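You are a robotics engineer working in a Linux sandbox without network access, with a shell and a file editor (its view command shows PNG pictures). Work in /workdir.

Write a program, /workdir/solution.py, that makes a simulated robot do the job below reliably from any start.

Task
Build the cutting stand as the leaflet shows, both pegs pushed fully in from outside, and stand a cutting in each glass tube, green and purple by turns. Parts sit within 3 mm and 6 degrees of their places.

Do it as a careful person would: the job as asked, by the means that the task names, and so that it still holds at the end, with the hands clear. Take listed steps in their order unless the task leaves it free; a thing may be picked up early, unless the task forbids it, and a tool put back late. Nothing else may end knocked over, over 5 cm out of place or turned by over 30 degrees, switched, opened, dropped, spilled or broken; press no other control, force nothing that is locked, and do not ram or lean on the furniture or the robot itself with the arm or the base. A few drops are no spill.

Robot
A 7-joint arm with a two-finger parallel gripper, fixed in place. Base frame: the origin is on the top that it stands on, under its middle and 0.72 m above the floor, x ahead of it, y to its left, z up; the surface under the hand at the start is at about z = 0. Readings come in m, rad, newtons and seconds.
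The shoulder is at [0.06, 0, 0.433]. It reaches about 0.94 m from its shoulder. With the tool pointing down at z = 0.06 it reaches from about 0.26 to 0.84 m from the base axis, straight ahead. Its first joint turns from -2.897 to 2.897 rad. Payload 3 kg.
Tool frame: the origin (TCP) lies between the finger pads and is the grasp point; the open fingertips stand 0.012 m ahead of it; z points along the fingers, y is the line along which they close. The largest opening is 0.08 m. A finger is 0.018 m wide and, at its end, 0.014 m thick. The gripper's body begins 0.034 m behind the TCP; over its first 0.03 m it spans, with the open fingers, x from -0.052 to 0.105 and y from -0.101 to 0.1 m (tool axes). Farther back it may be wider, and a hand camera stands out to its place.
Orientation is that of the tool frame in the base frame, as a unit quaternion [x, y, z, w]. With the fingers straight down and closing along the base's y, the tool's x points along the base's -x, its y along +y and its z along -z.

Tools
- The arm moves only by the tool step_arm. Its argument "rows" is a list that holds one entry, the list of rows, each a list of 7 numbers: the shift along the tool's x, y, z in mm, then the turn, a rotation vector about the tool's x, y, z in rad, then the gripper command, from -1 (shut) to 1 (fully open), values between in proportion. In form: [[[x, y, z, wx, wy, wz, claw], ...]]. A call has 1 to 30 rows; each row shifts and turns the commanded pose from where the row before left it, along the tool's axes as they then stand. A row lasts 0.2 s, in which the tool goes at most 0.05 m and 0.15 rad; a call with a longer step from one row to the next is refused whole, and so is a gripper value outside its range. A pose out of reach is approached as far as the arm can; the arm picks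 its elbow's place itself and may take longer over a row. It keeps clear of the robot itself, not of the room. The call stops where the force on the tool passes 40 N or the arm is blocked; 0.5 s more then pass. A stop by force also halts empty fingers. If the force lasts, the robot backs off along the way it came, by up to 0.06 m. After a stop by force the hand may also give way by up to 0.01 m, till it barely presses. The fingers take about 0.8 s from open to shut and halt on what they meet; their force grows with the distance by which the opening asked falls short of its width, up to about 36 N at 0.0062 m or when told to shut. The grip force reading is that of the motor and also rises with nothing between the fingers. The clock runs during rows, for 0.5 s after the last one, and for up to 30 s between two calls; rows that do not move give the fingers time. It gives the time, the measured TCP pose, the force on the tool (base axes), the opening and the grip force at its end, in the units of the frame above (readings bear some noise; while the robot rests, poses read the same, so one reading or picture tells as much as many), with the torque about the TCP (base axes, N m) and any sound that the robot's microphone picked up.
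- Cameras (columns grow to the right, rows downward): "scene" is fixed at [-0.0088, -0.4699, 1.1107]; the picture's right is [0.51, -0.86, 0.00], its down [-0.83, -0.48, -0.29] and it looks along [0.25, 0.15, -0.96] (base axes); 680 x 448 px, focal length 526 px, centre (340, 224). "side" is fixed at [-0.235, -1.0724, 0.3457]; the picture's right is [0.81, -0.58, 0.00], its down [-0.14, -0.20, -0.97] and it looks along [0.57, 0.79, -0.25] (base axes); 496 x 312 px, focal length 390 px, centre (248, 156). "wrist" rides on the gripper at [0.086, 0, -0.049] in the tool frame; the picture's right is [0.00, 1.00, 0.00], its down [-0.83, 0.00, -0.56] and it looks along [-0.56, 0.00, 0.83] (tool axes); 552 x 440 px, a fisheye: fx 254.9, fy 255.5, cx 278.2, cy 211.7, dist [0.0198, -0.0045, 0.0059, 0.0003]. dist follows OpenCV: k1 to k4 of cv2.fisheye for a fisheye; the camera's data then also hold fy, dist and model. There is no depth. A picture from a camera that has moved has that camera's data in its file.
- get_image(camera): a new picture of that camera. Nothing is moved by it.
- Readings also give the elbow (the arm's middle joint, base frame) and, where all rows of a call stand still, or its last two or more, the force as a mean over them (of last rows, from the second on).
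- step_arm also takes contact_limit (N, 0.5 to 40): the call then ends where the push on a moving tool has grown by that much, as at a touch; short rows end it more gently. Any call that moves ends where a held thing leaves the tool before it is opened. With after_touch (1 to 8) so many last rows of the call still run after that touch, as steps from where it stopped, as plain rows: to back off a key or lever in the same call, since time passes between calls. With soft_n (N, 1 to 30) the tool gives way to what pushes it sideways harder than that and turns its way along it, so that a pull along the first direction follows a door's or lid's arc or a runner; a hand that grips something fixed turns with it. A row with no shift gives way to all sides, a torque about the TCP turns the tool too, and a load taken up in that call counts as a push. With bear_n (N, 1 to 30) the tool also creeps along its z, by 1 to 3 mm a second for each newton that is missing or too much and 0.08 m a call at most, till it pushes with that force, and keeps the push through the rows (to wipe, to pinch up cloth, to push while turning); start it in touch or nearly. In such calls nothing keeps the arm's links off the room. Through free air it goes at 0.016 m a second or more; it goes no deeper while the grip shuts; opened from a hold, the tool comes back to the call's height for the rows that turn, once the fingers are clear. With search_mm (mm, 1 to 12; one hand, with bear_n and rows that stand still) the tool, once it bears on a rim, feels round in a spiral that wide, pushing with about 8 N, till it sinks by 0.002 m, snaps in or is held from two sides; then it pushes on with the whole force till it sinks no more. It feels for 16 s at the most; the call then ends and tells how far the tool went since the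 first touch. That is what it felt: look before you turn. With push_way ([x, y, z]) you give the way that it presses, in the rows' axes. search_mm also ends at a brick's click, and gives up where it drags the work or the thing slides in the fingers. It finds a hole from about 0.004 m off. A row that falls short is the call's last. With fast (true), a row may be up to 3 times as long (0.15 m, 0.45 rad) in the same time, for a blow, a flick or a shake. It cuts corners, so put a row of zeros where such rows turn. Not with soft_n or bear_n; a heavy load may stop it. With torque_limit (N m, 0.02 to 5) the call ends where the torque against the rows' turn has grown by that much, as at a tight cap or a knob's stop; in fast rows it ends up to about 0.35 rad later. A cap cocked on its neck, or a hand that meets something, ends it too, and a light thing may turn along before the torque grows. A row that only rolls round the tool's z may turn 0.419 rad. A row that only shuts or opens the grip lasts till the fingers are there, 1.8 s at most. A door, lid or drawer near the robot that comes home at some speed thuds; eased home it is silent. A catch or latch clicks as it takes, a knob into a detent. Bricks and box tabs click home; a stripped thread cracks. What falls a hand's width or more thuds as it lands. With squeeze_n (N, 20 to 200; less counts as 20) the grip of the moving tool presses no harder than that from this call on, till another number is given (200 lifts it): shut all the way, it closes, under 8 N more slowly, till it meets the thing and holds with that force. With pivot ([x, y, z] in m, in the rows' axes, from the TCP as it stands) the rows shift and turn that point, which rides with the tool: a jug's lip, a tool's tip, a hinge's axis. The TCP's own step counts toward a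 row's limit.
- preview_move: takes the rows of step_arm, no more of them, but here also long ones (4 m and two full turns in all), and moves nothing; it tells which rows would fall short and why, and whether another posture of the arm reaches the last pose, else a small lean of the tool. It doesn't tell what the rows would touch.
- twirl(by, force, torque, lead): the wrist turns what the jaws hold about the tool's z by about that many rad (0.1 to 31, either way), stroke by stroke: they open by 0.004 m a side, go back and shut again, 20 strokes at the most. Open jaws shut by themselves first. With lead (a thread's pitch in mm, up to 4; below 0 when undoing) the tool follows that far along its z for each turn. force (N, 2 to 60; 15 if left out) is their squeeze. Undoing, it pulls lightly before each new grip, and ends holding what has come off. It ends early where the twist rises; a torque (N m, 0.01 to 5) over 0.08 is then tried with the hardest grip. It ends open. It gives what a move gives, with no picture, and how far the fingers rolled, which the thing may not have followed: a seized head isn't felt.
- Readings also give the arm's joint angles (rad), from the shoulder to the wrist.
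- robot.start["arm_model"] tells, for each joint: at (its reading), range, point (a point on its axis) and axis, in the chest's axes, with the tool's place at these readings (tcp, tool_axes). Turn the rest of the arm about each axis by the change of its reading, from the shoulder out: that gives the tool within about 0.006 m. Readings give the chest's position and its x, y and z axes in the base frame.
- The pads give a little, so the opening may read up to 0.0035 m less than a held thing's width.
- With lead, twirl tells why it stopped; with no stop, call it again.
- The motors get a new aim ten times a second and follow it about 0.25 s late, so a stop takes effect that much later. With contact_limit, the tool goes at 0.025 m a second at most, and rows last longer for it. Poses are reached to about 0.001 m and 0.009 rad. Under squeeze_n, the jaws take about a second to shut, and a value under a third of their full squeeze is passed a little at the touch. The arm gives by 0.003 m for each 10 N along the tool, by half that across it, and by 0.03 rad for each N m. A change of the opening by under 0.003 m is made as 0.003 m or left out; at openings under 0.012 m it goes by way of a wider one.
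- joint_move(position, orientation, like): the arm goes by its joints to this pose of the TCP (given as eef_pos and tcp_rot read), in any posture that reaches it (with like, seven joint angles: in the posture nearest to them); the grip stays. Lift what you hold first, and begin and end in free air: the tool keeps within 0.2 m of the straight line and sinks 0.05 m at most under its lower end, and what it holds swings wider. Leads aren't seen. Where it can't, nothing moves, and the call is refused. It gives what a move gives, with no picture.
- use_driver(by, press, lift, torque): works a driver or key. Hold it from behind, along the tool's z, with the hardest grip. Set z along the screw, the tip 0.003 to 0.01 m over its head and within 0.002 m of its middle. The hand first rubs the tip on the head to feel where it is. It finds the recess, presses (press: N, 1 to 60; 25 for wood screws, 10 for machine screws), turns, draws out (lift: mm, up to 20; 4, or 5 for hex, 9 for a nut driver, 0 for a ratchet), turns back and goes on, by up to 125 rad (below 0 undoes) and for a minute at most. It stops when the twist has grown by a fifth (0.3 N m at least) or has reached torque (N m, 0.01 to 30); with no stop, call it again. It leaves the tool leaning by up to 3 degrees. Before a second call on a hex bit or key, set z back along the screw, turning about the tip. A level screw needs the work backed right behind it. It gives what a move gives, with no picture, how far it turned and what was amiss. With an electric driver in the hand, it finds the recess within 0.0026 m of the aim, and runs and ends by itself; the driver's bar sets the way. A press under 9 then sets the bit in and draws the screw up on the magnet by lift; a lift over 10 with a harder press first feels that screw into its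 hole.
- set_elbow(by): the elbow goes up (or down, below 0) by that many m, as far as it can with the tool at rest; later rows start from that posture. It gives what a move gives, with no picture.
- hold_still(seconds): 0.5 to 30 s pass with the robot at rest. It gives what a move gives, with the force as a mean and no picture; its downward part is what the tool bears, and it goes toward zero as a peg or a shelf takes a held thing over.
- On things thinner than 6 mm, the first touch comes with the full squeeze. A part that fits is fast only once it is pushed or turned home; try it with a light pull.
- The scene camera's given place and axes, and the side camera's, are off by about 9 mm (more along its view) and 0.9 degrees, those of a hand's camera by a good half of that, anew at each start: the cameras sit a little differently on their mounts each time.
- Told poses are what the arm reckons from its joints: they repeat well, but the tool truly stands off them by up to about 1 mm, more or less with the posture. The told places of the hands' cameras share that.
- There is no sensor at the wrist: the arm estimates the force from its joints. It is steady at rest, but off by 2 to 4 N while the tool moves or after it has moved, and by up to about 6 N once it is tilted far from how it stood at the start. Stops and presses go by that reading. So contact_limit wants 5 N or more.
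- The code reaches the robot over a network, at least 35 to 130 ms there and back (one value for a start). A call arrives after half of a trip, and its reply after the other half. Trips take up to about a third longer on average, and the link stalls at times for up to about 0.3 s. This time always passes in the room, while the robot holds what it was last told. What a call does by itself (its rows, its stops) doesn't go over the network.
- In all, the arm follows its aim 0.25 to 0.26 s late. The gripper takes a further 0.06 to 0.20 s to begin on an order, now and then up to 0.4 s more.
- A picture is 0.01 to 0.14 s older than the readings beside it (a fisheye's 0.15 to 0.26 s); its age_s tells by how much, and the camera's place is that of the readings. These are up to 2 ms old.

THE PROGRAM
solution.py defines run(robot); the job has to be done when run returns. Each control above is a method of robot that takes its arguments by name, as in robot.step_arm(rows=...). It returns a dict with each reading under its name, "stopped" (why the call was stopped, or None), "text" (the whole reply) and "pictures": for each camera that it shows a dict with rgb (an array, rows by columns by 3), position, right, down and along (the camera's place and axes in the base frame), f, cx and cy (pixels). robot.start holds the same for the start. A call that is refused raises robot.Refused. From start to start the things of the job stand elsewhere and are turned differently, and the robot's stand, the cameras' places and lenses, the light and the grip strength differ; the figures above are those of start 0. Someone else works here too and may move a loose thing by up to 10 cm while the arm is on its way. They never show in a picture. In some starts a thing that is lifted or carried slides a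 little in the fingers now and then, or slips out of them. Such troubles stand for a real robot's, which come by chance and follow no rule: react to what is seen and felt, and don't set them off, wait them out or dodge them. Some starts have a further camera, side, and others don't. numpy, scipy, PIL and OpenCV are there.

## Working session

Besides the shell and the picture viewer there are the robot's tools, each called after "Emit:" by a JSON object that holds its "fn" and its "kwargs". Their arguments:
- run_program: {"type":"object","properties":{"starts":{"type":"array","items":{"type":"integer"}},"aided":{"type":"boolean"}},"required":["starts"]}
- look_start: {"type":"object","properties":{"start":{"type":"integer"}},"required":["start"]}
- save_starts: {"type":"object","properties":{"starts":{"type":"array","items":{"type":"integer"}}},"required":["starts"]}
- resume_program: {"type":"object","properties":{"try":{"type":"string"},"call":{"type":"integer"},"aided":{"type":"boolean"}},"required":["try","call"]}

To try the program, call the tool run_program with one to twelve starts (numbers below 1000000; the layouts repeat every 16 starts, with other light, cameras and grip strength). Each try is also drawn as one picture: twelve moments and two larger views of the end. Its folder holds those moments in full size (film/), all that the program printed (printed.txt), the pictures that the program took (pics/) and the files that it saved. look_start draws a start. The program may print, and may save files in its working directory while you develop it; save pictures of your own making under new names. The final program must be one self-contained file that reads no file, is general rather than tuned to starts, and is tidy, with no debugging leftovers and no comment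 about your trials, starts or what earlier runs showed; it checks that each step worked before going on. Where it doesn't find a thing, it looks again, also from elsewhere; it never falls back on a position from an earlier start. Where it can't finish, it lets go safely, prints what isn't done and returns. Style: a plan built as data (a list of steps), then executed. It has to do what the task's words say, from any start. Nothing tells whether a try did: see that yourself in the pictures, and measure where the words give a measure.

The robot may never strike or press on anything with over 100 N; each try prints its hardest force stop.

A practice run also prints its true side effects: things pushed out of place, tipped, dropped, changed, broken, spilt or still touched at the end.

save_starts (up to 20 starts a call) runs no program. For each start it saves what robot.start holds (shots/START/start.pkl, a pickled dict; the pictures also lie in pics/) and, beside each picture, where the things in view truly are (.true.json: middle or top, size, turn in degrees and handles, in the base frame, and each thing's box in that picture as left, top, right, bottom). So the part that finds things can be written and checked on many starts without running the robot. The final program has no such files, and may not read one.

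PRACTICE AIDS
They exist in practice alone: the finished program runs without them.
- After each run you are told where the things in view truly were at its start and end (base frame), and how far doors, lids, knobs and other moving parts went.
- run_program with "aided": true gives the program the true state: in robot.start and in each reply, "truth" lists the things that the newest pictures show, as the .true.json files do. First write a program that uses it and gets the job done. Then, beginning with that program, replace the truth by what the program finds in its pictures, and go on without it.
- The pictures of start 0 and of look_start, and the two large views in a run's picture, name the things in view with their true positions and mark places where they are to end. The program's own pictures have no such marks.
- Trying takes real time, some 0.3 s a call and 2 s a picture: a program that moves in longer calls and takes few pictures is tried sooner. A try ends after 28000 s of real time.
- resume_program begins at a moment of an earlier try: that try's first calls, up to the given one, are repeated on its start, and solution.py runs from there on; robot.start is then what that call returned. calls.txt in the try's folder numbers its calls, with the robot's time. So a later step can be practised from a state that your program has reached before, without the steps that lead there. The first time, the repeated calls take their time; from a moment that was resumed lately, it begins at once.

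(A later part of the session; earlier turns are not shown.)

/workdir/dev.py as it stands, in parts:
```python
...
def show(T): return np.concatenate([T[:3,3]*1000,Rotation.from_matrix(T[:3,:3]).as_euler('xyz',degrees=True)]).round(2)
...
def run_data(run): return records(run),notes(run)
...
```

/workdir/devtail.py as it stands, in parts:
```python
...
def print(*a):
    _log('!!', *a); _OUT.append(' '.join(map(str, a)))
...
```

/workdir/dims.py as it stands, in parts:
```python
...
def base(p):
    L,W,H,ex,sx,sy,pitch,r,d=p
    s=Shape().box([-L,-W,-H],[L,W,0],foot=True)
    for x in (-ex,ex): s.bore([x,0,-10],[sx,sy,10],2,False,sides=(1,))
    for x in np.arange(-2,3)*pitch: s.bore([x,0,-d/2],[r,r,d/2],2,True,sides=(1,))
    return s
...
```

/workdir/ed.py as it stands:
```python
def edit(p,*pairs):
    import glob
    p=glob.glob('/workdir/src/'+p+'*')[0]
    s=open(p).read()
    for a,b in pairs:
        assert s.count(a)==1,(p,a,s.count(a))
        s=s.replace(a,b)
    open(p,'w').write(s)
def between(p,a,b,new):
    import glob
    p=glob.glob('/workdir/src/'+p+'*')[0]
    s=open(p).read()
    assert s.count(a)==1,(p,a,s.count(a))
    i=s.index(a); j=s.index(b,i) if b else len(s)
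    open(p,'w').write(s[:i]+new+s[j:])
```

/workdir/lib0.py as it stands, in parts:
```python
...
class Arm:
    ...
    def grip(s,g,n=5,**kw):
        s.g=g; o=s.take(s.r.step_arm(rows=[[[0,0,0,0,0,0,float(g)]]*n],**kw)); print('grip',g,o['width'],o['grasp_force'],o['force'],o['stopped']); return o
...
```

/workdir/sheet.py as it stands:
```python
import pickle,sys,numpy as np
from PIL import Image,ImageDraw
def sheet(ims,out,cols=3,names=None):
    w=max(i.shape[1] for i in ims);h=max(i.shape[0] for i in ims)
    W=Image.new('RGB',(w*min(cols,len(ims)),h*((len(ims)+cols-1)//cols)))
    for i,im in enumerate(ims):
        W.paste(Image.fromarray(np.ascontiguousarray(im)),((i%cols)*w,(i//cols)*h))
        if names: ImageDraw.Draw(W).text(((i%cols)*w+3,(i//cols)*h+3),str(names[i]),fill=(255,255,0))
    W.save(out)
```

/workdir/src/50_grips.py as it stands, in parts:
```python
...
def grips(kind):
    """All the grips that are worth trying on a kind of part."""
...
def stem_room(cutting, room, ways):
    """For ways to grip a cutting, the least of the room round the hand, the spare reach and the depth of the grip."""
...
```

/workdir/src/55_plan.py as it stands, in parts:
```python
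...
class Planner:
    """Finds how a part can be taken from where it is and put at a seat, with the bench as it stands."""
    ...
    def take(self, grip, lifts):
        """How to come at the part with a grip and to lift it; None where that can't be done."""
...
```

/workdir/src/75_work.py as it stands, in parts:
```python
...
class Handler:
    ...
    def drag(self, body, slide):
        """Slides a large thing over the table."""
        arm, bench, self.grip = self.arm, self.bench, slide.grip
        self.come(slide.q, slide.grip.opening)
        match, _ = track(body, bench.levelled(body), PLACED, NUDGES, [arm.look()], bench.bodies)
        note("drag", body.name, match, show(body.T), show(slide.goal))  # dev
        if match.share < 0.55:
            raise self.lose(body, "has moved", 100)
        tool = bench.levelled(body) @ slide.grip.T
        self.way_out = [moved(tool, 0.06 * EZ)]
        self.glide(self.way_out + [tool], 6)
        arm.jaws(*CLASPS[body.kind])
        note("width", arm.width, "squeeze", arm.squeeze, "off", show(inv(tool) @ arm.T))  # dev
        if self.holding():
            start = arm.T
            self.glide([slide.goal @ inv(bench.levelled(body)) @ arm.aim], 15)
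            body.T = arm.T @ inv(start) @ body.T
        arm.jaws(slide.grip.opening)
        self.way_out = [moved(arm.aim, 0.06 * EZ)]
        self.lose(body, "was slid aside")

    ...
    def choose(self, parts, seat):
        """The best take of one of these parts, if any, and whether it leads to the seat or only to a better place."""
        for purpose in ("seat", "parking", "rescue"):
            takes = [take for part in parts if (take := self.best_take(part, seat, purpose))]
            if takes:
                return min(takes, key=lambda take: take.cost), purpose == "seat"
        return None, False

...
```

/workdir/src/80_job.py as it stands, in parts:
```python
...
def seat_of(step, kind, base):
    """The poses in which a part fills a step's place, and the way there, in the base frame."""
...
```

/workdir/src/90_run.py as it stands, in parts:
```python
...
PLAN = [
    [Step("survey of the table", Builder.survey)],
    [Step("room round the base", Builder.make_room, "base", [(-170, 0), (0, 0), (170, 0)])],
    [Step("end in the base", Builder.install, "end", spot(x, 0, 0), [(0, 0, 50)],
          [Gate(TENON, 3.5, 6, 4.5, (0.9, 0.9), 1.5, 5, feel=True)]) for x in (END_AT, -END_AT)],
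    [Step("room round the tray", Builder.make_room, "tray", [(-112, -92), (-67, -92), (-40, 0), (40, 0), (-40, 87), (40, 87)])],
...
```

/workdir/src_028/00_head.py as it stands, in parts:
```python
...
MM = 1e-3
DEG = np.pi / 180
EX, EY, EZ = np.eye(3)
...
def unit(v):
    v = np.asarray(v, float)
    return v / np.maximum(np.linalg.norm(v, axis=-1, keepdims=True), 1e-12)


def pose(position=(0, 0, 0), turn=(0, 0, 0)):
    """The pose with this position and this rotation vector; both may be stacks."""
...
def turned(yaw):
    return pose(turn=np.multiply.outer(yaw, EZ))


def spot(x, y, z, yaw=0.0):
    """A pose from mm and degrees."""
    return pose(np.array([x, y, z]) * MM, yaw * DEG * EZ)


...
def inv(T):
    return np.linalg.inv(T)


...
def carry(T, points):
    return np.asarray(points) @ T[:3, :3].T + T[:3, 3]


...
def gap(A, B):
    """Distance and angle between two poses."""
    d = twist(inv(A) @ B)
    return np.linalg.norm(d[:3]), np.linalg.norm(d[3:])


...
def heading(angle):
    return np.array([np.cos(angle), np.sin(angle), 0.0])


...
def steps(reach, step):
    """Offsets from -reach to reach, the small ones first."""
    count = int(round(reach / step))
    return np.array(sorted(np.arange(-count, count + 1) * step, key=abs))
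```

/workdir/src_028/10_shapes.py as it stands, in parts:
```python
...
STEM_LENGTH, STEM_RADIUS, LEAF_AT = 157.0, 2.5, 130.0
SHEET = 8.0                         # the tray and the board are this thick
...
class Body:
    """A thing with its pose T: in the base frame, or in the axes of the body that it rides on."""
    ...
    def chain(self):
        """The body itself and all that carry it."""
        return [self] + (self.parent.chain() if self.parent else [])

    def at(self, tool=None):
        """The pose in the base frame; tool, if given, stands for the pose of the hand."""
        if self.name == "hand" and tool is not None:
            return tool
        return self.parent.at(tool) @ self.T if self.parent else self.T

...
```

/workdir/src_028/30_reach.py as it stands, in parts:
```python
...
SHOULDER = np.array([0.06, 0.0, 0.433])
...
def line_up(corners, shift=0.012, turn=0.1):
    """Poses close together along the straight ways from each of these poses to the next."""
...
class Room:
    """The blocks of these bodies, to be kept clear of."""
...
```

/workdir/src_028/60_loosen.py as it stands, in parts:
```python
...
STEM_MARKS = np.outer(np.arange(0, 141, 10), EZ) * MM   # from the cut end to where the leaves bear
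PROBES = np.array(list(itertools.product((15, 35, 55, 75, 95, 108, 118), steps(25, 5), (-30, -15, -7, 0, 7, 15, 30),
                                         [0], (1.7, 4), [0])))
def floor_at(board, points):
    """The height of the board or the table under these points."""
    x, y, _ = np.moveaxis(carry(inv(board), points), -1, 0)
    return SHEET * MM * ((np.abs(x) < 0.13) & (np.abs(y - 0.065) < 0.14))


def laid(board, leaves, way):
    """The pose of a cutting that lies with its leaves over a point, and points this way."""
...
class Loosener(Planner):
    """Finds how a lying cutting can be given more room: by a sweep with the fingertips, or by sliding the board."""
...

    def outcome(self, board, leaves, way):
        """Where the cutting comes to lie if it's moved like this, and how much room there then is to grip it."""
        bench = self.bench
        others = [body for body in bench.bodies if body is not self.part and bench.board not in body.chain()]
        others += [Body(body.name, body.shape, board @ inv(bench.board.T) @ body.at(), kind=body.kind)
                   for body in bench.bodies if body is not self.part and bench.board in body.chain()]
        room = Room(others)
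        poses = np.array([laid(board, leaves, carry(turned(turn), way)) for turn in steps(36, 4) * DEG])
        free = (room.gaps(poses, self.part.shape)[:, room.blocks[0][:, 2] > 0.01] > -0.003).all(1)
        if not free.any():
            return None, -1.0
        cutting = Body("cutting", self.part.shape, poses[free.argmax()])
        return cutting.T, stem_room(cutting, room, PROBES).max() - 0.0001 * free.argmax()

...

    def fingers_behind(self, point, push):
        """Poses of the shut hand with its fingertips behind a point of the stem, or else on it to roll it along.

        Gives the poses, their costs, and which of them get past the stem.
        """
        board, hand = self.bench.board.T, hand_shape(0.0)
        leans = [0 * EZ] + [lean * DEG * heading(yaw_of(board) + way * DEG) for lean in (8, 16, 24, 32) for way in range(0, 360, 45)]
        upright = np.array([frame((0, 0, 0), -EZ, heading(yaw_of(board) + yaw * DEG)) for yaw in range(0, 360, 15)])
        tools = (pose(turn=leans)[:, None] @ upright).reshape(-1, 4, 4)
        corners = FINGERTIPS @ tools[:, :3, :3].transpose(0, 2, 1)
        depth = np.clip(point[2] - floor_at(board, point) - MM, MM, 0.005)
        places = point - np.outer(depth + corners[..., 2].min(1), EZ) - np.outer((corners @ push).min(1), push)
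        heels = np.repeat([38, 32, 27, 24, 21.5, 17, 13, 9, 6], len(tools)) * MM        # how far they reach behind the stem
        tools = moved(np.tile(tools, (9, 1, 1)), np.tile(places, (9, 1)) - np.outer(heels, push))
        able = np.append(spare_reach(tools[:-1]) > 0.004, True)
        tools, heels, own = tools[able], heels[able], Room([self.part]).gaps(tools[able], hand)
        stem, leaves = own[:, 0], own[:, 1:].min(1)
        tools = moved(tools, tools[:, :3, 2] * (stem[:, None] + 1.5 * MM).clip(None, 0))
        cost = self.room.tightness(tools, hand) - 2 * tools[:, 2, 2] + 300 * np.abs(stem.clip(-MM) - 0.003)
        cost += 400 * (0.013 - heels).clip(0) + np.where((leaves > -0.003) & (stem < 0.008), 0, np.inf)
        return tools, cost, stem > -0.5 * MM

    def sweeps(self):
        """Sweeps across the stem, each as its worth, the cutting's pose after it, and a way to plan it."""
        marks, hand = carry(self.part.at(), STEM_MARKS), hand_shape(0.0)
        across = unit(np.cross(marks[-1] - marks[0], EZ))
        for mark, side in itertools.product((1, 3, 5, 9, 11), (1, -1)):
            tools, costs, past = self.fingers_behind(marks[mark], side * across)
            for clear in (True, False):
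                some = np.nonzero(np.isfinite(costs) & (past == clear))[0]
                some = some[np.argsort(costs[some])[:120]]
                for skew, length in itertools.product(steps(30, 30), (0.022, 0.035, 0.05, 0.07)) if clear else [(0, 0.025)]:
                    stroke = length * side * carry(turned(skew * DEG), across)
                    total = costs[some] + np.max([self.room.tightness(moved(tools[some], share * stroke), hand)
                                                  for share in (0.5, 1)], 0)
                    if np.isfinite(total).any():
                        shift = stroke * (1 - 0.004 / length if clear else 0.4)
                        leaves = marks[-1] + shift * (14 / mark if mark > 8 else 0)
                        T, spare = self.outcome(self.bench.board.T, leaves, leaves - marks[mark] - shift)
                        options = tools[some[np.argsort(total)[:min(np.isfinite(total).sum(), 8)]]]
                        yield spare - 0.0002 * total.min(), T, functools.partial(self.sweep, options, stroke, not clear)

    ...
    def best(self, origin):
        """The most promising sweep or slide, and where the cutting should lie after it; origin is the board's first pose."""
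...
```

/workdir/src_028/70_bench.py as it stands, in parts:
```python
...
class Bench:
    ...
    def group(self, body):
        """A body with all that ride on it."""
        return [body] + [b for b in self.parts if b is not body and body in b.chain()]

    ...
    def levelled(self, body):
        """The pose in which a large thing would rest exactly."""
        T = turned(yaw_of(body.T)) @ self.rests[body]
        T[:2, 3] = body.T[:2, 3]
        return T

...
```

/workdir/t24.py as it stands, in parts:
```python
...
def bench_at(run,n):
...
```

```bash
cd /workdir && ./py - <<'EOF'
from ed import edit,between
between('60','    def outcome(','    def fingers_behind','''    def room_with(self, board):
        """The room round the cutting, with the board in this pose."""
        bench, change = self.bench, board @ inv(self.bench.board.T)
        return Room([Body(body.name, body.shape, change @ body.at(), kind=body.kind) if bench.board in body.chain() else body
                     for body in bench.bodies if body is not self.part])

    def settled(self, board, room, leaves, way):
        """The pose of the cutting with its leaves over a point, as near to a way as the room allows; or None."""
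        poses = np.array([laid(board, leaves, carry(turned(turn), way)) for turn in steps(36, 4) * DEG])
        free = (room.gaps(poses, self.part.shape)[:, room.blocks[0][:, 2] > 0.01] > -0.003).all(1)
        return poses[free.argmax()] if free.any() else None

    def worth(self, T, room):
        """How much room there is to grip the cutting in this pose."""
        return -1.0 if T is None else stem_room(Body("cutting", self.part.shape, T), room, PROBES).max()

    def trailed(self, boards):
        """The cutting's pose after the board has gone through these poses; what of it bears on the board goes along."""
        T = self.part.at()
        for before, board in zip(boards, boards[1:]):
            marks = carry(T, STEM_MARKS)
            floors = floor_at(before, marks)
            prop = np.argmin((marks[:, 2] - floors)[:-3])       # where the stem bears
            marks[floors > 0] = carry(board @ inv(before), marks[floors > 0])
            T = self.settled(board, self.room_with(board), marks[-1], marks[-1] - marks[prop])
            if T is None:
                break
        return T

    def board_slides(self, origin):
        """Slides of the board, each as its worth, the cutting's pose after it, and a way to plan it."""
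        bench, board, middle = self.bench, self.bench.board, spot(0, 65, 0)
        room = bench.room(bench.group(board) + [bench.table, self.part])
        shifts = [0 * EZ] + [far * heading(way * DEG) for far in (0.035, 0.07) for way in range(0, 360, 45)]
        for shift, yaw in itertools.product(shifts, steps(80, 16)):
            goal = origin @ middle @ pose(shift, yaw * DEG * EZ) @ inv(middle)
            gaps, length = room.gap(line_up([board.T, goal], 0.01, 0.05), board.shape), gap(board.T, goal) @ np.array([1, 0.13])
            if length > 0.015 and gaps.min() >= min(gaps[0], 0.01):
                T = self.trailed(line_up([board.T, goal], 0.04, 0.3))
                yield (self.worth(T, self.room_with(goal)) - 0.0005 - 0.012 * length, T,
                       functools.partial(Planner(bench, board).slide, grips("board"), goal))

''')
edit('60',('''                        T, spare = self.outcome(self.bench.board.T, leaves, leaves - marks[mark] - shift)
''','''                        T = self.settled(self.bench.board.T, room, leaves, leaves - marks[mark] - shift)
'''),('yield spare - 0.0002 * total.min()','yield self.worth(T, room) - 0.0002 * total.min()'),
('''        across = unit(np.cross(marks[-1] - marks[0], EZ))
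''','''        across, room = unit(np.cross(marks[-1] - marks[0], EZ)), self.bench.room([self.part])
'''))
edit('75',('''@ arm.aim], 15)''','''@ arm.aim], 28)'''))
EOF
cat > t56.py <<'EOF'
from t24 import *
import dev, warnings; warnings.simplefilter('ignore')
run=sys.argv[1]
L,N=run_data(run)
ns=[int(a) for a in sys.argv[2:]] or [x[0] for x in N if x[1]=='loosen'][:1]
for n in ns:
    w=bench_at(run,n); b=w.bench; st=[x for x in N if x[0]<=n][-1][2]['step']; step=PLAN[st[0]][st[1]]
    seat=seat_of(step,'cutting',b.base.T); org=b.levelled(b.board)
    c=[p for p in b.parts if p.name==step.part and p not in w.homes and p in b.bodies][0]
    for k in range(4):
        t=time.time(); take,direct=w.choose([c],seat)
        print(run,n,(carry(inv(b.board.T)@c.at(),[[0,0,0],[0,0,.13]])*1e3).round().ravel(),direct,take and (round(take.cost,1),show(take.grip.T)[2]),round(time.time()-t,1))
        if take: break
        t=time.time(); lo=Loosener(b,c); move,T=lo.best(org)
        if isinstance(move,Slide): b.board.T=move.goal; print('   slide',show(inv(org@spot(0,65,0))@move.goal@spot(0,65,0))[[0,1,5]],end=' ')
        else: print('   sweep',move.rolls,((move.tools[2]-move.tools[1])[:3,3]*1e3).round(),end=' ')
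        c.parent,c.T=None,T
        print('worth',round(lo.worth(T,b.room([c]))*1e3,1),round(time.time()-t,1),'s')
EOF
(./py t56.py 028_start10 577 648 > /tmp/o56_10.txt 2>&1 & ./py t56.py 028_start15 598 771 > /tmp/o56_15.txt 2>&1 &  for r in 2 6 11 13; do ./py t56.py 028_start$r > /tmp/o56_$r.txt 2>&1 & done; wait; cat /tmp/o56_*.txt)
```

```text
028_start10 577 [171. 173.   1. 114.  58.  20.] False None 0.4
   slide [-49.5 -49.5  -0. ] worth -3.6 0.9 s
028_start10 577 [187. 167.   2. 116.  59.  20.] False None 0.5
   slide [-24.75 -24.75  -0.  ] worth -5.2 1.3 s
028_start10 577 [179. 173.   2. 116.  61.  20.] False None 0.4
   slide [-35.   0.  -0.] worth -4.6 0.8 s
028_start10 577 [200. 161.   2. 118.  61.  20.] False None 0.1
   slide [-49.5 -49.5  -0. ] worth -4.3 0.5 s
028_start10 648 [210. 188.   4. 160.  68.  14.] False None 0.1
   slide [70.  0. 32.] worth 0.6 1.1 s
028_start10 648 [129. 174.  10. 130.  44.  21.] False None 7.4
   slide [ 24.75 -24.75  64.  ] worth 3.5 2.6 s
028_start10 648 [129. 175.  10. 130.  45.  21.] True (np.float64(15.0), np.float64(106.0)) 0.3
028_start11 528 [  2.  42.  10. 132.  36.  17.] False None 0.7
   slide [-35.  -0.  16.] worth -0.7 3.5 s
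028_start11 528 [ 53.  75.  10. 154.  -6.  13.] False (np.float64(13.6), np.float64(31.82)) 1.0
028_start13 510 [169. 174.   0. 104.  63.  19.] False None 0.5
   slide [  0. -35.  48.] worth 2.1 1.5 s
028_start13 510 [240.  38.   2. 112.  54.  20.] True (np.float64(9.5), np.float64(90.35)) 0.3
028_start15 598 [102. 250.   8. 152. 131.  14.] False None 0.5
   slide [ -0. -70.  16.] worth 3.6 4.1 s
028_start15 598 [ 82. 239.   9. 177. 151.  13.] False (np.float64(6.6), np.float64(17.49)) 1.1
028_start15 771 [153. 226.   3. 260. 154.  14.] False None 0.1
   slide [  0. -70.   0.] worth -6.4 1.1 s
028_start15 771 [152. 296.   3. 260. 224.  13.] False None 0.1
   slide [  0. -70. -16.] worth -6.3 1.1 s
028_start15 771 [ 82. 329.   2. 205. 290.  13.] False None 0.1
   slide [-49.5 -49.5 -16. ] worth -6.2 1.1 s
028_start15 771 [134. 323.   2. 258. 284.  13.] False None 0.1
   slide [  0. -70. -16.] worth -6.1 1.0 s
028_start6 426 [  6.  41.  12. 131.  78.  13.] False None 0.7
   slide [ -0. -70. -16.] worth 1.8 3.1 s
028_start6 426 [-17. 129.  10. 102. 182.  21.] True (np.float64(15.4), np.float64(109.65)) 0.2
```

```bash
cd /workdir && ./py - <<'EOF'
from ed import edit,between
between('60','    def trailed(','    def board_slides','''    def trailed(self, boards):
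        """The cutting's pose after the board has gone through these poses, taking along what it bears or runs into."""
        T = self.part.at()
        for before, board in zip(boards, boards[1:]):
            marks = carry(T, STEM_MARKS)
            floors = floor_at(before, marks)
            heights = marks[:, 2] - floors - 0.014 * (STEM_MARKS[:, 2] > LEAF_AT * MM)
            pushed = floor_at(board, marks) - floors > heights.clip(MM) - 2 * MM
            pushed &= floor_at(board, marks) > floors
            prop = np.argmin((heights - pushed)[:-3])       # where the stem bears
            going = pushed | (floors > 0)
            marks[going] = carry(board @ inv(before), marks[going])
            T = self.settled(board, self.room_with(board), marks[-1], marks[-1] - marks[prop])
            if T is None:
                break
        return T

''')
edit('60',('''            pushed = floor_at(board, marks) - floors > heights.clip(MM) - 2 * MM
            pushed &= floor_at(board, marks) > floors
''','''            pushed = (floor_at(board, marks) > floors) & (heights < SHEET * MM + 0.001)
'''),('line_up([board.T, goal], 0.04, 0.3)','line_up([board.T, goal], 0.02, 0.14)'))
EOF
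cat > t57.py <<'EOF'
from t24 import *
import dev, warnings; warnings.simplefilter('ignore')
w=bench_at('028_start10',577); b=w.bench
for p in list(b.parts):
    if p.colour=='green' and p not in w.homes: b.bodies.remove(p)
c=[p for p in b.parts if p.colour=='purple' and p not in w.homes][0]
org=b.levelled(b.board)
lo=Loosener(b,c); t=time.time()
for worth,T,plan in sorted(lo.board_slides(org),key=lambda o:-o[0])[:14]:
    goal=plan.args[1]
    print(round(worth*1e3,1),show(inv(org@spot(0,65,0))@goal@spot(0,65,0))[[0,1,5]],T is not None and (carry(inv(goal)@T,[[0,0,0],[0,0,.13]])*1e3).round().ravel(),(np.linalg.norm((carry(T,[[0,0,0],[0,0,.13]])-SHOULDER)[:,:2],axis=1)*1e3).round(),bool(plan()))
print(time.time()-t)
EOF
./py t57.py
```

```text
0.8 [-24.75  24.75  48.  ] [243.  -5.   2. 125.  47.  20.] [881. 776.] True
0.6 [ -0. -70.  64.] [244.  -7.   2. 127.  47.  20.] [870. 796.] True
-0.4 [-35.  -0.  32.] [250.  74.   2. 123.  53.  20.] [866. 794.] True
-0.4 [ -0. -70.  80.] [209. -58.   2. 126.  41.  20.] [857. 766.] True
-0.5 [-70.  -0.  16.] [244.  95.   2. 122.  54.  20.] [860. 779.] True
-0.6 [-24.75  24.75  32.  ] [251.  73.   2. 123.  53.  20.] [873. 796.] True
-1.3 [ -0. -35.  48.] [254.  39.   2. 126.  51.  20.] [884. 813.] True
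-1.4 [ -0. -35.  64.] [228. -34.   2. 126.  44.  20.] [885. 788.] True
-1.9 [-70.  -0.  -0.] [216. 145.   2. 120.  59.  20.] [854. 790.] True
-2.1 [-24.75 -24.75  32.  ] [249.  80.   2. 123.  53.  20.] [877. 810.] True
-2.5 [-0.  0. 48.] [247.   5.   2. 125.  48.  20.] [903. 806.] True
-2.6 [ 0. 70. 48.] [243.  -6.   2. 125.  47.  20.] [900. 791.] True
-2.6 [-0. -0. 80.] [168. -83.   2. 122.  38.  20.] [869. 750.] True
-2.9 [ -0. -35.  80.] [184. -76.   2. 124.  39.  20.] [868. 758.] True
3.560123920440674
```

```bash
cd /workdir && wc -l src/* && cat build.sh && cat src/60_loosen.py
```

```text
   100 src/00_head.py
   301 src/10_shapes.py
   302 src/20_vision.py
   168 src/25_plants.py
   295 src/30_reach.py
   117 src/40_arm.py
   135 src/50_grips.py
   204 src/55_plan.py
   142 src/60_loosen.py
   335 src/70_bench.py
   379 src/75_work.py
   238 src/80_job.py
    71 src/90_run.py
  2787 total
#!/bin/bash
cd /workdir
if [ "$1" = final ]; then cat src/*.py | grep -v '# dev$' > solution.py; else cat src/*.py devtail.py > solution.py; fi
[ -n "$2" ] && cat $2 >> solution.py
python -c "import ast;ast.parse(open('solution.py').read())" && wc -l solution.py


# ---------------------------------------------------------------- cuttings that the hand can't get at

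# The shut hand's poses (above, down, across and up again), its posture, and whether it rolls the stem from above.
Sweep = collections.namedtuple("Sweep", "tools q rolls")
STEM_MARKS = np.outer(np.arange(0, 141, 10), EZ) * MM   # from the cut end to where the leaves bear
PROBES = np.array(list(itertools.product((15, 35, 55, 75, 95, 108, 118), steps(25, 5), (-30, -15, -7, 0, 7, 15, 30),
                                         [0], (1.7, 4), [0])))


def floor_at(board, points):
    """The height of the board or the table under these points."""
    x, y, _ = np.moveaxis(carry(inv(board), points), -1, 0)
    return SHEET * MM * ((np.abs(x) < 0.13) & (np.abs(y - 0.065) < 0.14))


def laid(board, leaves, way):
    """The pose of a cutting that lies with its leaves over a point, and points this way."""
    way, along = unit(way * [1, 1, 0]), STEM_MARKS[-1, 2] - STEM_MARKS[:, 2]
    points = leaves * [1, 1, 0] - np.outer(along, way)
    heights = floor_at(board, points) + STEM_RADIUS * MM
    top = heights[-1] + 0.011
    slope = ((top - heights[:-1]) / along[:-1]).min()
    return frame(points[0] + (top - slope * along[0]) * EZ, way + slope * EZ, EZ)


class Loosener(Planner):
    """Finds how a lying cutting can be given more room: by a sweep with the fingertips, or by sliding the board."""

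    def __init__(self, bench, cutting):
        super().__init__(bench, cutting, grazing=True)

    def room_with(self, board):
        """The room round the cutting, with the board in this pose."""
        bench, change = self.bench, board @ inv(self.bench.board.T)
        return Room([Body(body.name, body.shape, change @ body.at(), kind=body.kind) if bench.board in body.chain() else body
                     for body in bench.bodies if body is not self.part])

    def settled(self, board, room, leaves, way):
        """The pose of the cutting with its leaves over a point, as near to a way as the room allows; or None."""
        poses = np.array([laid(board, leaves, carry(turned(turn), way)) for turn in steps(36, 4) * DEG])
        free = (room.gaps(poses, self.part.shape)[:, room.blocks[0][:, 2] > 0.01] > -0.003).all(1)
        return poses[free.argmax()] if free.any() else None

    def worth(self, T, room):
        """How much room there is to grip the cutting in this pose."""
        return -1.0 if T is None else stem_room(Body("cutting", self.part.shape, T), room, PROBES).max()

    def trailed(self, boards):
        """The cutting's pose after the board has gone through these poses, taking along what it bears or runs into."""
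        T = self.part.at()
        for before, board in zip(boards, boards[1:]):
            marks = carry(T, STEM_MARKS)
            floors = floor_at(before, marks)
            heights = marks[:, 2] - floors - 0.014 * (STEM_MARKS[:, 2] > LEAF_AT * MM)
            pushed = (floor_at(board, marks) > floors) & (heights < SHEET * MM + 0.001)
            prop = np.argmin((heights - pushed)[:-3])       # where the stem bears
            going = pushed | (floors > 0)
            marks[going] = carry(board @ inv(before), marks[going])
            T = self.settled(board, self.room_with(board), marks[-1], marks[-1] - marks[prop])
            if T is None:
                break
        return T

    def board_slides(self, origin):
        """Slides of the board, each as its worth, the cutting's pose after it, and a way to plan it."""
        bench, board, middle = self.bench, self.bench.board, spot(0, 65, 0)
        room = bench.room(bench.group(board) + [bench.table, self.part])
        shifts = [0 * EZ] + [far * heading(way * DEG) for far in (0.035, 0.07) for way in range(0, 360, 45)]
        for shift, yaw in itertools.product(shifts, steps(80, 16)):
            goal = origin @ middle @ pose(shift, yaw * DEG * EZ) @ inv(middle)
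            gaps, length = room.gap(line_up([board.T, goal], 0.01, 0.05), board.shape), gap(board.T, goal) @ np.array([1, 0.13])
            if length > 0.015 and gaps.min() >= min(gaps[0], 0.01):
                T = self.trailed(line_up([board.T, goal], 0.02, 0.14))
                yield (self.worth(T, self.room_with(goal)) - 0.0005 - 0.012 * length, T,
                       functools.partial(Planner(bench, board).slide, grips("board"), goal))

    def fingers_behind(self, point, push):
        """Poses of the shut hand with its fingertips behind a point of the stem, or else on it to roll it along.

        Gives the poses, their costs, and which of them get past the stem.
        """
        board, hand = self.bench.board.T, hand_shape(0.0)
        leans = [0 * EZ] + [lean * DEG * heading(yaw_of(board) + way * DEG) for lean in (8, 16, 24, 32) for way in range(0, 360, 45)]
        upright = np.array([frame((0, 0, 0), -EZ, heading(yaw_of(board) + yaw * DEG)) for yaw in range(0, 360, 15)])
        tools = (pose(turn=leans)[:, None] @ upright).reshape(-1, 4, 4)
        corners = FINGERTIPS @ tools[:, :3, :3].transpose(0, 2, 1)
        depth = np.clip(point[2] - floor_at(board, point) - MM, MM, 0.005)
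        places = point - np.outer(depth + corners[..., 2].min(1), EZ) - np.outer((corners @ push).min(1), push)
        heels = np.repeat([38, 32, 27, 24, 21.5, 17, 13, 9, 6], len(tools)) * MM        # how far they reach behind the stem
        tools = moved(np.tile(tools, (9, 1, 1)), np.tile(places, (9, 1)) - np.outer(heels, push))
        able = np.append(spare_reach(tools[:-1]) > 0.004, True)
        tools, heels, own = tools[able], heels[able], Room([self.part]).gaps(tools[able], hand)
        stem, leaves = own[:, 0], own[:, 1:].min(1)
        tools = moved(tools, tools[:, :3, 2] * (stem[:, None] + 1.5 * MM).clip(None, 0))
        cost = self.room.tightness(tools, hand) - 2 * tools[:, 2, 2] + 300 * np.abs(stem.clip(-MM) - 0.003)
        cost += 400 * (0.013 - heels).clip(0) + np.where((leaves > -0.003) & (stem < 0.008), 0, np.inf)
        return tools, cost, stem > -0.5 * MM

    def sweeps(self):
        """Sweeps across the stem, each as its worth, the cutting's pose after it, and a way to plan it."""
        marks, hand = carry(self.part.at(), STEM_MARKS), hand_shape(0.0)
        across, room = unit(np.cross(marks[-1] - marks[0], EZ)), self.bench.room([self.part])
        for mark, side in itertools.product((1, 3, 5, 9, 11), (1, -1)):
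            tools, costs, past = self.fingers_behind(marks[mark], side * across)
            for clear in (True, False):
                some = np.nonzero(np.isfinite(costs) & (past == clear))[0]
                some = some[np.argsort(costs[some])[:120]]
                for skew, length in itertools.product(steps(30, 30), (0.022, 0.035, 0.05, 0.07)) if clear else [(0, 0.025)]:
                    stroke = length * side * carry(turned(skew * DEG), across)
                    total = costs[some] + np.max([self.room.tightness(moved(tools[some], share * stroke), hand)
                                                  for share in (0.5, 1)], 0)
                    if np.isfinite(total).any():
                        shift = stroke * (1 - 0.004 / length if clear else 0.4)
                        leaves = marks[-1] + shift * (14 / mark if mark > 8 else 0)
                        T = self.settled(self.bench.board.T, room, leaves, leaves - marks[mark] - shift)
                        options = tools[some[np.argsort(total)[:min(np.isfinite(total).sum(), 8)]]]
                        yield self.worth(T, room) - 0.0002 * total.min(), T, functools.partial(self.sweep, options, stroke, not clear)

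    def sweep(self, options, stroke, rolls):
        """The first of these poses from which the shut hand can make a stroke; None if there is none."""
        hand = hand_shape(0.0)
        for tool in options:
            back = -0.06 * tool[:3, 2]
            tools = shifted(tool, [back, 0 * EZ, stroke, stroke + back])
            fresh = all(gap(tool, failed)[0] > 0.003 for failed in self.bench.tried)
            if fresh and np.isfinite(self.room.tightness(line_up(tools, 0.006), hand).max()):
                q = self.room.posture_path(tools, [(hand, np.eye(4))])[1]
                if q is not None:
                    return Sweep(tools, q[0], rolls)
        return None

    def best(self, origin):
        """The most promising sweep or slide, and where the cutting should lie after it; origin is the board's first pose."""
        options = [option for option in (*self.sweeps(), *self.board_slides(origin)) if option[1] is not None]
        for worth, T, plan in sorted(options, key=lambda option: -option[0]):
            move = plan()
            if move:
                note("loosen", type(move).__name__, round(worth / MM, 1), show(inv(self.bench.board.T) @ T))  # dev
                return move, T
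        raise Trouble(f"no way to take the {self.part.name}")
```

```bash
cd /workdir && cat src/80_job.py src/90_run.py
```

```text
# ---------------------------------------------------------------- building the stand

# A mouth that a part's tips have to get into, in mm: how far before the part's place it lies, how far before it the
# part is lined up, how far past it the part is then sent, how far past it a tip must get to count as in, and the play
# in the two directions across the way. Where the play is least, the tries are set off along a spiral with this stride.
# With feel, a tip that bears on the rim feels round for the mouth.
Gate = collections.namedtuple("Gate", "mouth hover plunge passed play stride tries feel", defaults=[False])
PECKS = [0.6 * np.sqrt(k) * heading(2.4 * k)[:2] for k in [0, *range(20)]]
PEG_TILT = spot(24, 0, 0) @ pose(turn=3 * DEG * EY) @ spot(-24, 0, 0)       # head up, as the end leans under the push
PRESSES = [(1.4, 6), (1.8, 8), (2.2, 10)]   # mm: a peg that stands out farther than this is pushed this far past its place
GLASS = Shape().solid([-93, -13, 0], [93, 13, TUBE_LENGTH - 3])     # the row of tubes, behind which a stem fades


def posed(goal, tips, shifts, lead):
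    """The goal, turned and shifted so that its tips are off by these shifts; the leading tip exactly so."""
    points = carry(goal, tips)
    span = points[-1] - points[0]
    turn = np.cross(span, shifts[-1] - shifts[0]) / max(span @ span, 1e-9)
    return pose(points[lead] + shifts[lead], turn) @ pose(-points[lead]) @ goal


def seat_of(step, kind, base):
    """The poses in which a part fills a step's place, and the way there, in the base frame."""
    if kind == "peg":
        turns = pose(turn=np.outer(np.arange(4) * np.pi / 2, EX))
    else:
        turns = turned(np.arange(0, 360, 15 if kind == "tube" else 180) * DEG)

    def rigid(grip):
        return base @ step.place @ turns, np.zeros(len(turns))

    def dropped(grip):
        """A cutting is let go with the fingers over the tube's rim, and best with its wide leaves across the stand."""
        low = grip.T[2, 3] / MM - fingertip(np.arccos(-grip.T[2, 2]) / DEG)
        ups, yaws = (a.ravel() for a in np.meshgrid(max(TUBE_LENGTH + 2 - low, 0) + np.array([0, 25]),
                                                    np.arange(24) * 15 * DEG - np.arctan2(-grip.T[0, 1], grip.T[1, 1])))
        return base @ step.place @ pose(np.outer(ups * MM, EZ), np.outer(yaws, EZ)), ups / 40 + 1.5 * np.sin(yaws) ** 2

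    return Seat(dropped if kind == "cutting" else rigid, list(np.array(step.way) * MM @ base[:3, :3].T))


@functools.lru_cache(None)
def pushes():
    """Poses of the shut hand, in a peg's axes, in which a fingertip lies against its head."""
    found = []
    for yaw, tilt, roll in itertools.product(range(0, 360, 90), range(-15, 61, 15), steps(45, 15)):
        T = pose(turn=-tilt * DEG * EY) @ frame((0, 0, 0), -EZ, heading(yaw * DEG))
        corners = carry(T, FINGERTIPS)
        T = moved(T, np.array([-16 + 10 * min(tilt * DEG, 0), 0, -3.5 * (tilt <= 0)]) * MM - corners[np.argmax(corners[:, 0])] * [1, 0, 1])
        found.append(Grip(pose(turn=roll * DEG * EX) @ T, 0.0, 0.0, 0.0))
    return found


class Builder(Handler):
    """The actions that the plan is made of."""

    def __init__(self, bench):
        super().__init__(bench)
        self.fumbles = 0        # how often the part in the hand has failed to go in
        self.pressed = set()    # the pegs that have been pressed home

    def survey(self, step):
        self.bench.survey()

    def make_room(self, step):
        """Slides the base or the tray a little if it stands too near to something for the hand to work there."""
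        self.tidy_up()
        body = getattr(self.bench, step.part)
        for _ in range(2):
            slide = Planner(self.bench, body).elbow_room(self.origin(body), step.place)
            if slide:
                self.drag(body, slide)
                self.tidy_up()

    def occupant(self, step):
        """The part that has been put at a step's place, if any."""
        return next((part for part, home in self.homes.items()
                     if part.name == step.part and np.linalg.norm((home - step.place)[:3, 3]) < 0.015), None)

    def misses(self, goal):
        """How far the held part's tips are from where they'd be at a goal, in the base's axes."""
        tips = np.array(TIPS[self.part.kind]) * MM
        return carry(inv(self.stand) @ self.part.at(), tips) - carry(goal, tips)

    def tool_for(self, goal):
        """The tool's pose that has the held part at a goal in the base's axes."""
        return self.base.T @ goal @ inv(self.part.T)

    def line_up_at(self, goal, lead, axis, tolerances):
        """Brings the held part to a goal in free air, till the picture shows its leading tip there."""
        tip, axes = np.array(TIPS[self.part.kind][lead]) * MM, self.base.T[:3, :3]
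        for _ in range(3):
            self.arm.land(self.tool_for(goal), carry(self.part.T, tip), axes @ axis, tolerances @ axes.T)
            self.measure()
            note("  before", self.misses(goal).ravel() / MM)  # dev
            if np.linalg.norm(tolerances @ self.misses(goal)[lead]) < 1.6:
                break

    def feed(self, goal, axis, gate, aside):
        """Gets the held part's tips through a gate, one after the other. aside keeps where each of them went in."""
        tips = np.array(TIPS[self.part.kind]) * MM
        across = np.array([v for v in np.eye(3) if abs(v @ axis) < 0.5])
        tolerances = across / (0.55 * MM * np.array(gate.play))[:, None]
        strides = np.equal(gate.play, min(gate.play)) * gate.stride * MM
        stroke, centres = (gate.hover + gate.plunge) * MM, aside.copy()
        pecks = [iter(PECKS[:gate.tries]) for _ in tips]
        while (waiting := self.misses(goal) @ axis > (gate.mouth - gate.passed) * MM).any():
            lead = np.argmin(np.linalg.norm(carry(self.part.T, tips), axis=1) + ~waiting)
            peck = next(pecks[lead], None)
            if peck is None:
                raise Trouble(f"the {self.part.name} doesn't go in")
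            aside[lead] = centres[lead] + strides * peck @ across
            heights = (gate.mouth + gate.hover) * MM + stroke * np.where(waiting, np.arange(len(tips)) != lead, -1)
            before = posed(goal, tips, aside + np.outer(heights, axis), lead)
            note("  gate", gate.mouth, "tip", lead, aside[lead] / MM)  # dev
            self.line_up_at(before, lead, axis, tolerances)
            inward = -self.base.T[:3, :3] @ axis
            if not self.glide([moved(self.arm.aim, stroke * inward)], 7) and gate.feel:
                self.arm.feel(inward)
            self.measure()
            note("  inside", self.misses(moved(goal, gate.mouth * MM * axis)).ravel() / MM)  # dev

    def send_home(self, goal, axis, gates):
        """Feeds the held part through the gates, and on to its goal as far as it goes without force."""
        tips = np.array(TIPS[self.part.kind]) * MM
        aside = np.zeros_like(tips)
        if self.part.kind == "tube":
            self.line_up_at(moved(goal, (CUP_DEPTH + TOP_SEAT + RAIL_THICK + 5) * MM * EZ), 0, axis, np.array([EX, EY]) / (0.6 * MM))
            self.sink((self.base.T @ goal)[2, 3])
            return
        for _ in range(4):
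            for gate in gates:
                self.feed(goal, axis, gate, aside)
            if self.part.kind == "peg" or (self.misses(goal) @ axis).max() < 1.5 * MM:
                return
            if self.part.kind == "cutting":
                if self.glide([moved(self.arm.aim, -(self.misses(goal)[0] @ axis) * EZ)], 7) or self.misses(goal)[0] @ axis < 0.02:
                    return
                break
            self.arm.aim = blend(self.arm.aim, self.arm.T, 0.4)
            self.glide([self.tool_for(posed(goal, tips, aside, 0))], 7)
            self.measure()
            note("  home", self.misses(goal).ravel() / MM)  # dev
        if (self.misses(goal) @ axis).max() > 0.006:
            raise Trouble(f"the {self.part.name} doesn't go all the way down")

    def install(self, step):
        """Puts a part in its place, unless one sits there already."""
        self.tidy_up()
        if self.base not in self.bench.bodies and not self.bench.search(self.base):
            raise Trouble("the stand is nowhere to be seen")
        if self.occupant(step):
            self.inspect(self.occupant(step), step)
            return
        kind = next(part.kind for part in self.bench.parts if part.name == step.part)
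        seat = seat_of(step, kind, self.base.T)
        if self.part and self.fumbles > (self.part.kind in ("end", "rail")):
            self.park(seat if self.part.name == step.part else None)
        self.fumbles *= self.part is not None
        put = self.bring(step.part, seat)
        part, goal, way = self.part, inv(self.base.T) @ put.goal, np.array(step.way) * MM
        self.bench.go(put.q)
        self.find_stand()
        self.fumbles += 1
        if kind == "peg" and gap(inv(part.T), self.grip.T)[1] > 6 * DEG:
            raise Trouble("the peg has turned in the fingers")
        self.way_out = [self.tool_for(moved(goal, shift)) for shift in way[::-1]]
        self.glide(self.way_out[::-1], 10)
        axis = unit(way[-1])
        raised = (goal - step.place)[:3, 3] @ axis / MM
        tilt = step.place @ PEG_TILT @ inv(step.place) if kind == "peg" else np.eye(4)
        self.send_home(tilt @ goal, axis, [gate._replace(mouth=gate.mouth - raised) for gate in step.gates])
        self.release(put.retreat, self.base)
        self.homes[part] = moved(goal, -raised * MM * axis)
        self.pressed.discard(part)
        self.leave()
        self.inspect(part, step)

    def sight(self, part, axis):
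        """Measures a part on the stand, which may stand out along an axis."""
        home, bench, views = self.homes[part], self.bench, []
        for _ in range(4):
            if views or part.kind in ("peg", "cutting"):
                bench.go(bench.vantage(bench.outline(part), 0.2, views, steep=0.3, stem=self.base.T[:3, 0]))
            self.find_stand()
            views.append(self.view)
            if part.kind == "cutting":
                part.T = home
                part.T = home @ leanings()[likeness(part, leanings(), views[-2:]).argmax()]
                match = fit_cutting(part, views[-2:], bench.bodies + [Body("glass", GLASS, self.base.T)], spread(1, [0.7, 0.7, 8]))
            else:
                part.T, outs = home, inv(home) @ pose(np.outer(np.arange(25) * MM, axis)) @ home
                match, _ = track(part, home, PLAY[part.kind], outs, views[-1:], bench.bodies, doubt=0.1 * (part.kind != "peg"))
            note("  sight", part.name, match, show(inv(home) @ part.T))  # dev
            if match.count >= 10 and (match.share > 0.7 and len(views) > 1 if part.kind == "cutting" else match.share > 0.55):
                return
        raise self.lose(part, "doesn't show on the stand")

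    def inspect(self, part, step):
        """Makes sure that a part sits in its place; a peg is pressed home."""
        axis, tips = unit(step.way[-1]), np.array(TIPS[part.kind]) * MM

        def measured():
            self.sight(part, axis)
            return carry(part.T, tips) - carry(self.homes[part], tips)

        off = measured()
        if part.kind == "peg":
            for allowed, beyond in PRESSES:
                if (off[0] @ axis > allowed * MM or part not in self.pressed) and self.press(part, step, beyond * MM):
                    off = measured()
            if off[0] @ axis > 2.4 * MM:
                raise Trouble("the peg doesn't go fully in")
        elif part.kind != "cutting" and np.linalg.norm(off, axis=1).max() > 2.2 * MM:
            del self.homes[part]
            raise Trouble(f"the {part.name} doesn't sit right")

    def press(self, peg, step, beyond):
        """Pushes a peg in with a fingertip, if there is room. A head that hangs before the rail's end is lifted on the way."""
        axis = unit(step.way[-1])
        out = (peg.T - step.place)[:3, 3] @ axis
        start = [(out + 0.01) * axis + height * EZ for height in (0.035, 0)]
        seat = Seat(lambda grip: ([self.base.T @ step.place], [0.0]), list(start @ self.base.T[:3, :3].T))
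        push, put = Planner(self.bench, peg).best_put(pushes(), seat)
        if put is None:
            return False
        self.come(put.q, 0.0)
        self.find_stand()
        up = (out > 0.011) * 0.003 * EZ
        shifts = start + [(out - 0.003) * axis, (out - 0.004) * axis + up, up - beyond * axis]
        tools = [self.base.T @ moved(step.place, shift) @ push.T for shift in shifts]
        self.way_out = tools[1::-1]
        self.glide(tools, 10)
        self.pressed.add(peg)
        self.leave()
        return True


# ---------------------------------------------------------------- the plan

# A step: what it's called, its action, the part, the part's place in the base's axes, the way there as shifts in mm,
# and the gates on that way.
Step = collections.namedtuple("Step", "text action part place way gates", defaults=[None] * 4)


def slot(mouth, play):
    """The gate of a rail's slot."""
    return Gate(mouth, 3.5, 5.5, 3.6, play, min(play), 20)


LOCK_RAIL = [Step("peg fully in its end", Builder.install, "peg", spot(side * 123.9, 0, PEG_HEIGHT, 90 + 90 * side),
                  [(side * 34, 0, 35), (side * 34, 0, 0)],
                  [Gate(24, 4, 12, 3.5, (0.9, 0.9), 1.5, 7), Gate(14, 3, 16, 4, (0.9, 0.9), 0.9, 5)])
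             for side in (-1, 1)]
STAND_CUTTINGS = [Step(f"{colour} cutting in tube {tube + 1}", Builder.install, f"{colour} cutting",
                       spot(-HOLES[tube], 0, 4 - CUP_DEPTH), [(0, 0, 135)], [Gate(TUBE_LENGTH - 4, 12, 20, 10, (4, 4), 5, 6)])
                  for tube, colour in enumerate(("green", "purple", "green", "purple", "green"))]

# The stages in their order; within a stage, a step that fails is tried again after the others.
PLAN = [
    [Step("survey of the table", Builder.survey)],
    [Step("room round the base", Builder.make_room, "base", [(-170, 0), (0, 0), (170, 0)])],
    [Step("end in the base", Builder.install, "end", spot(x, 0, 0), [(0, 0, 50)],
          [Gate(TENON, 3.5, 6, 4.5, (0.9, 0.9), 1.5, 5, feel=True)]) for x in (END_AT, -END_AT)],
    [Step("room round the tray", Builder.make_room, "tray", [(-112, -92), (-67, -92), (-40, 0), (40, 0), (-40, 87), (40, 87)])],
    [Step("lower rail on the ends", Builder.install, "lower rail", spot(0, 0, LOW_SEAT + 5), [(0, 0, 105)],
          [slot(END_TOP - LOW_SEAT, (0.55, 3)), slot(TOP_SEAT - LOW_SEAT, (2, 0.45))])],
    [Step("top rail on the ends", Builder.install, "top rail", spot(0, 0, TOP_SEAT + 5), [(0, 0, 63)],
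          [slot(END_TOP - TOP_SEAT, (0.55, 1.5))])],
    LOCK_RAIL,
    [Step(f"tube {tube + 1} in the stand", Builder.install, "tube", spot(-x, 0, -CUP_DEPTH), [(0, 0, 135)], [])
     for tube, x in enumerate(HOLES)],
    STAND_CUTTINGS,
    LOCK_RAIL + STAND_CUTTINGS,
]
TRIES = 5


def work_through(stage, builder):
    """Carries out the steps of a stage; gives those that failed for good."""
    queue, failed = collections.deque((step, 1) for step in stage), []
    while queue:
        step, tries = queue.popleft()
        checkpoint(builder, step)  # dev
        try:
            step.action(builder, step)
        except builder.arm.mishaps as trouble:
            isinstance(trouble, Trouble) or print(_tb.format_exc())  # dev
            print(f"{step.text}: {trouble}")
            if tries < TRIES:
                queue.append((step, tries + 1))
            else:
                failed.append(step)
    return failed


def run(robot):
    builder = Builder(Bench(Arm(robot)))
    for index, stage in enumerate(PLAN):
        failed = work_through(stage, builder)
        if failed:
            builder.let_go()
            undone = failed + [step for later in PLAN[index + 1:-1] for step in later]
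            print("Not done: " + "; ".join(step.text for step in undone))
            break
    else:
        print("The stand is built, with a cutting in each tube.")
```

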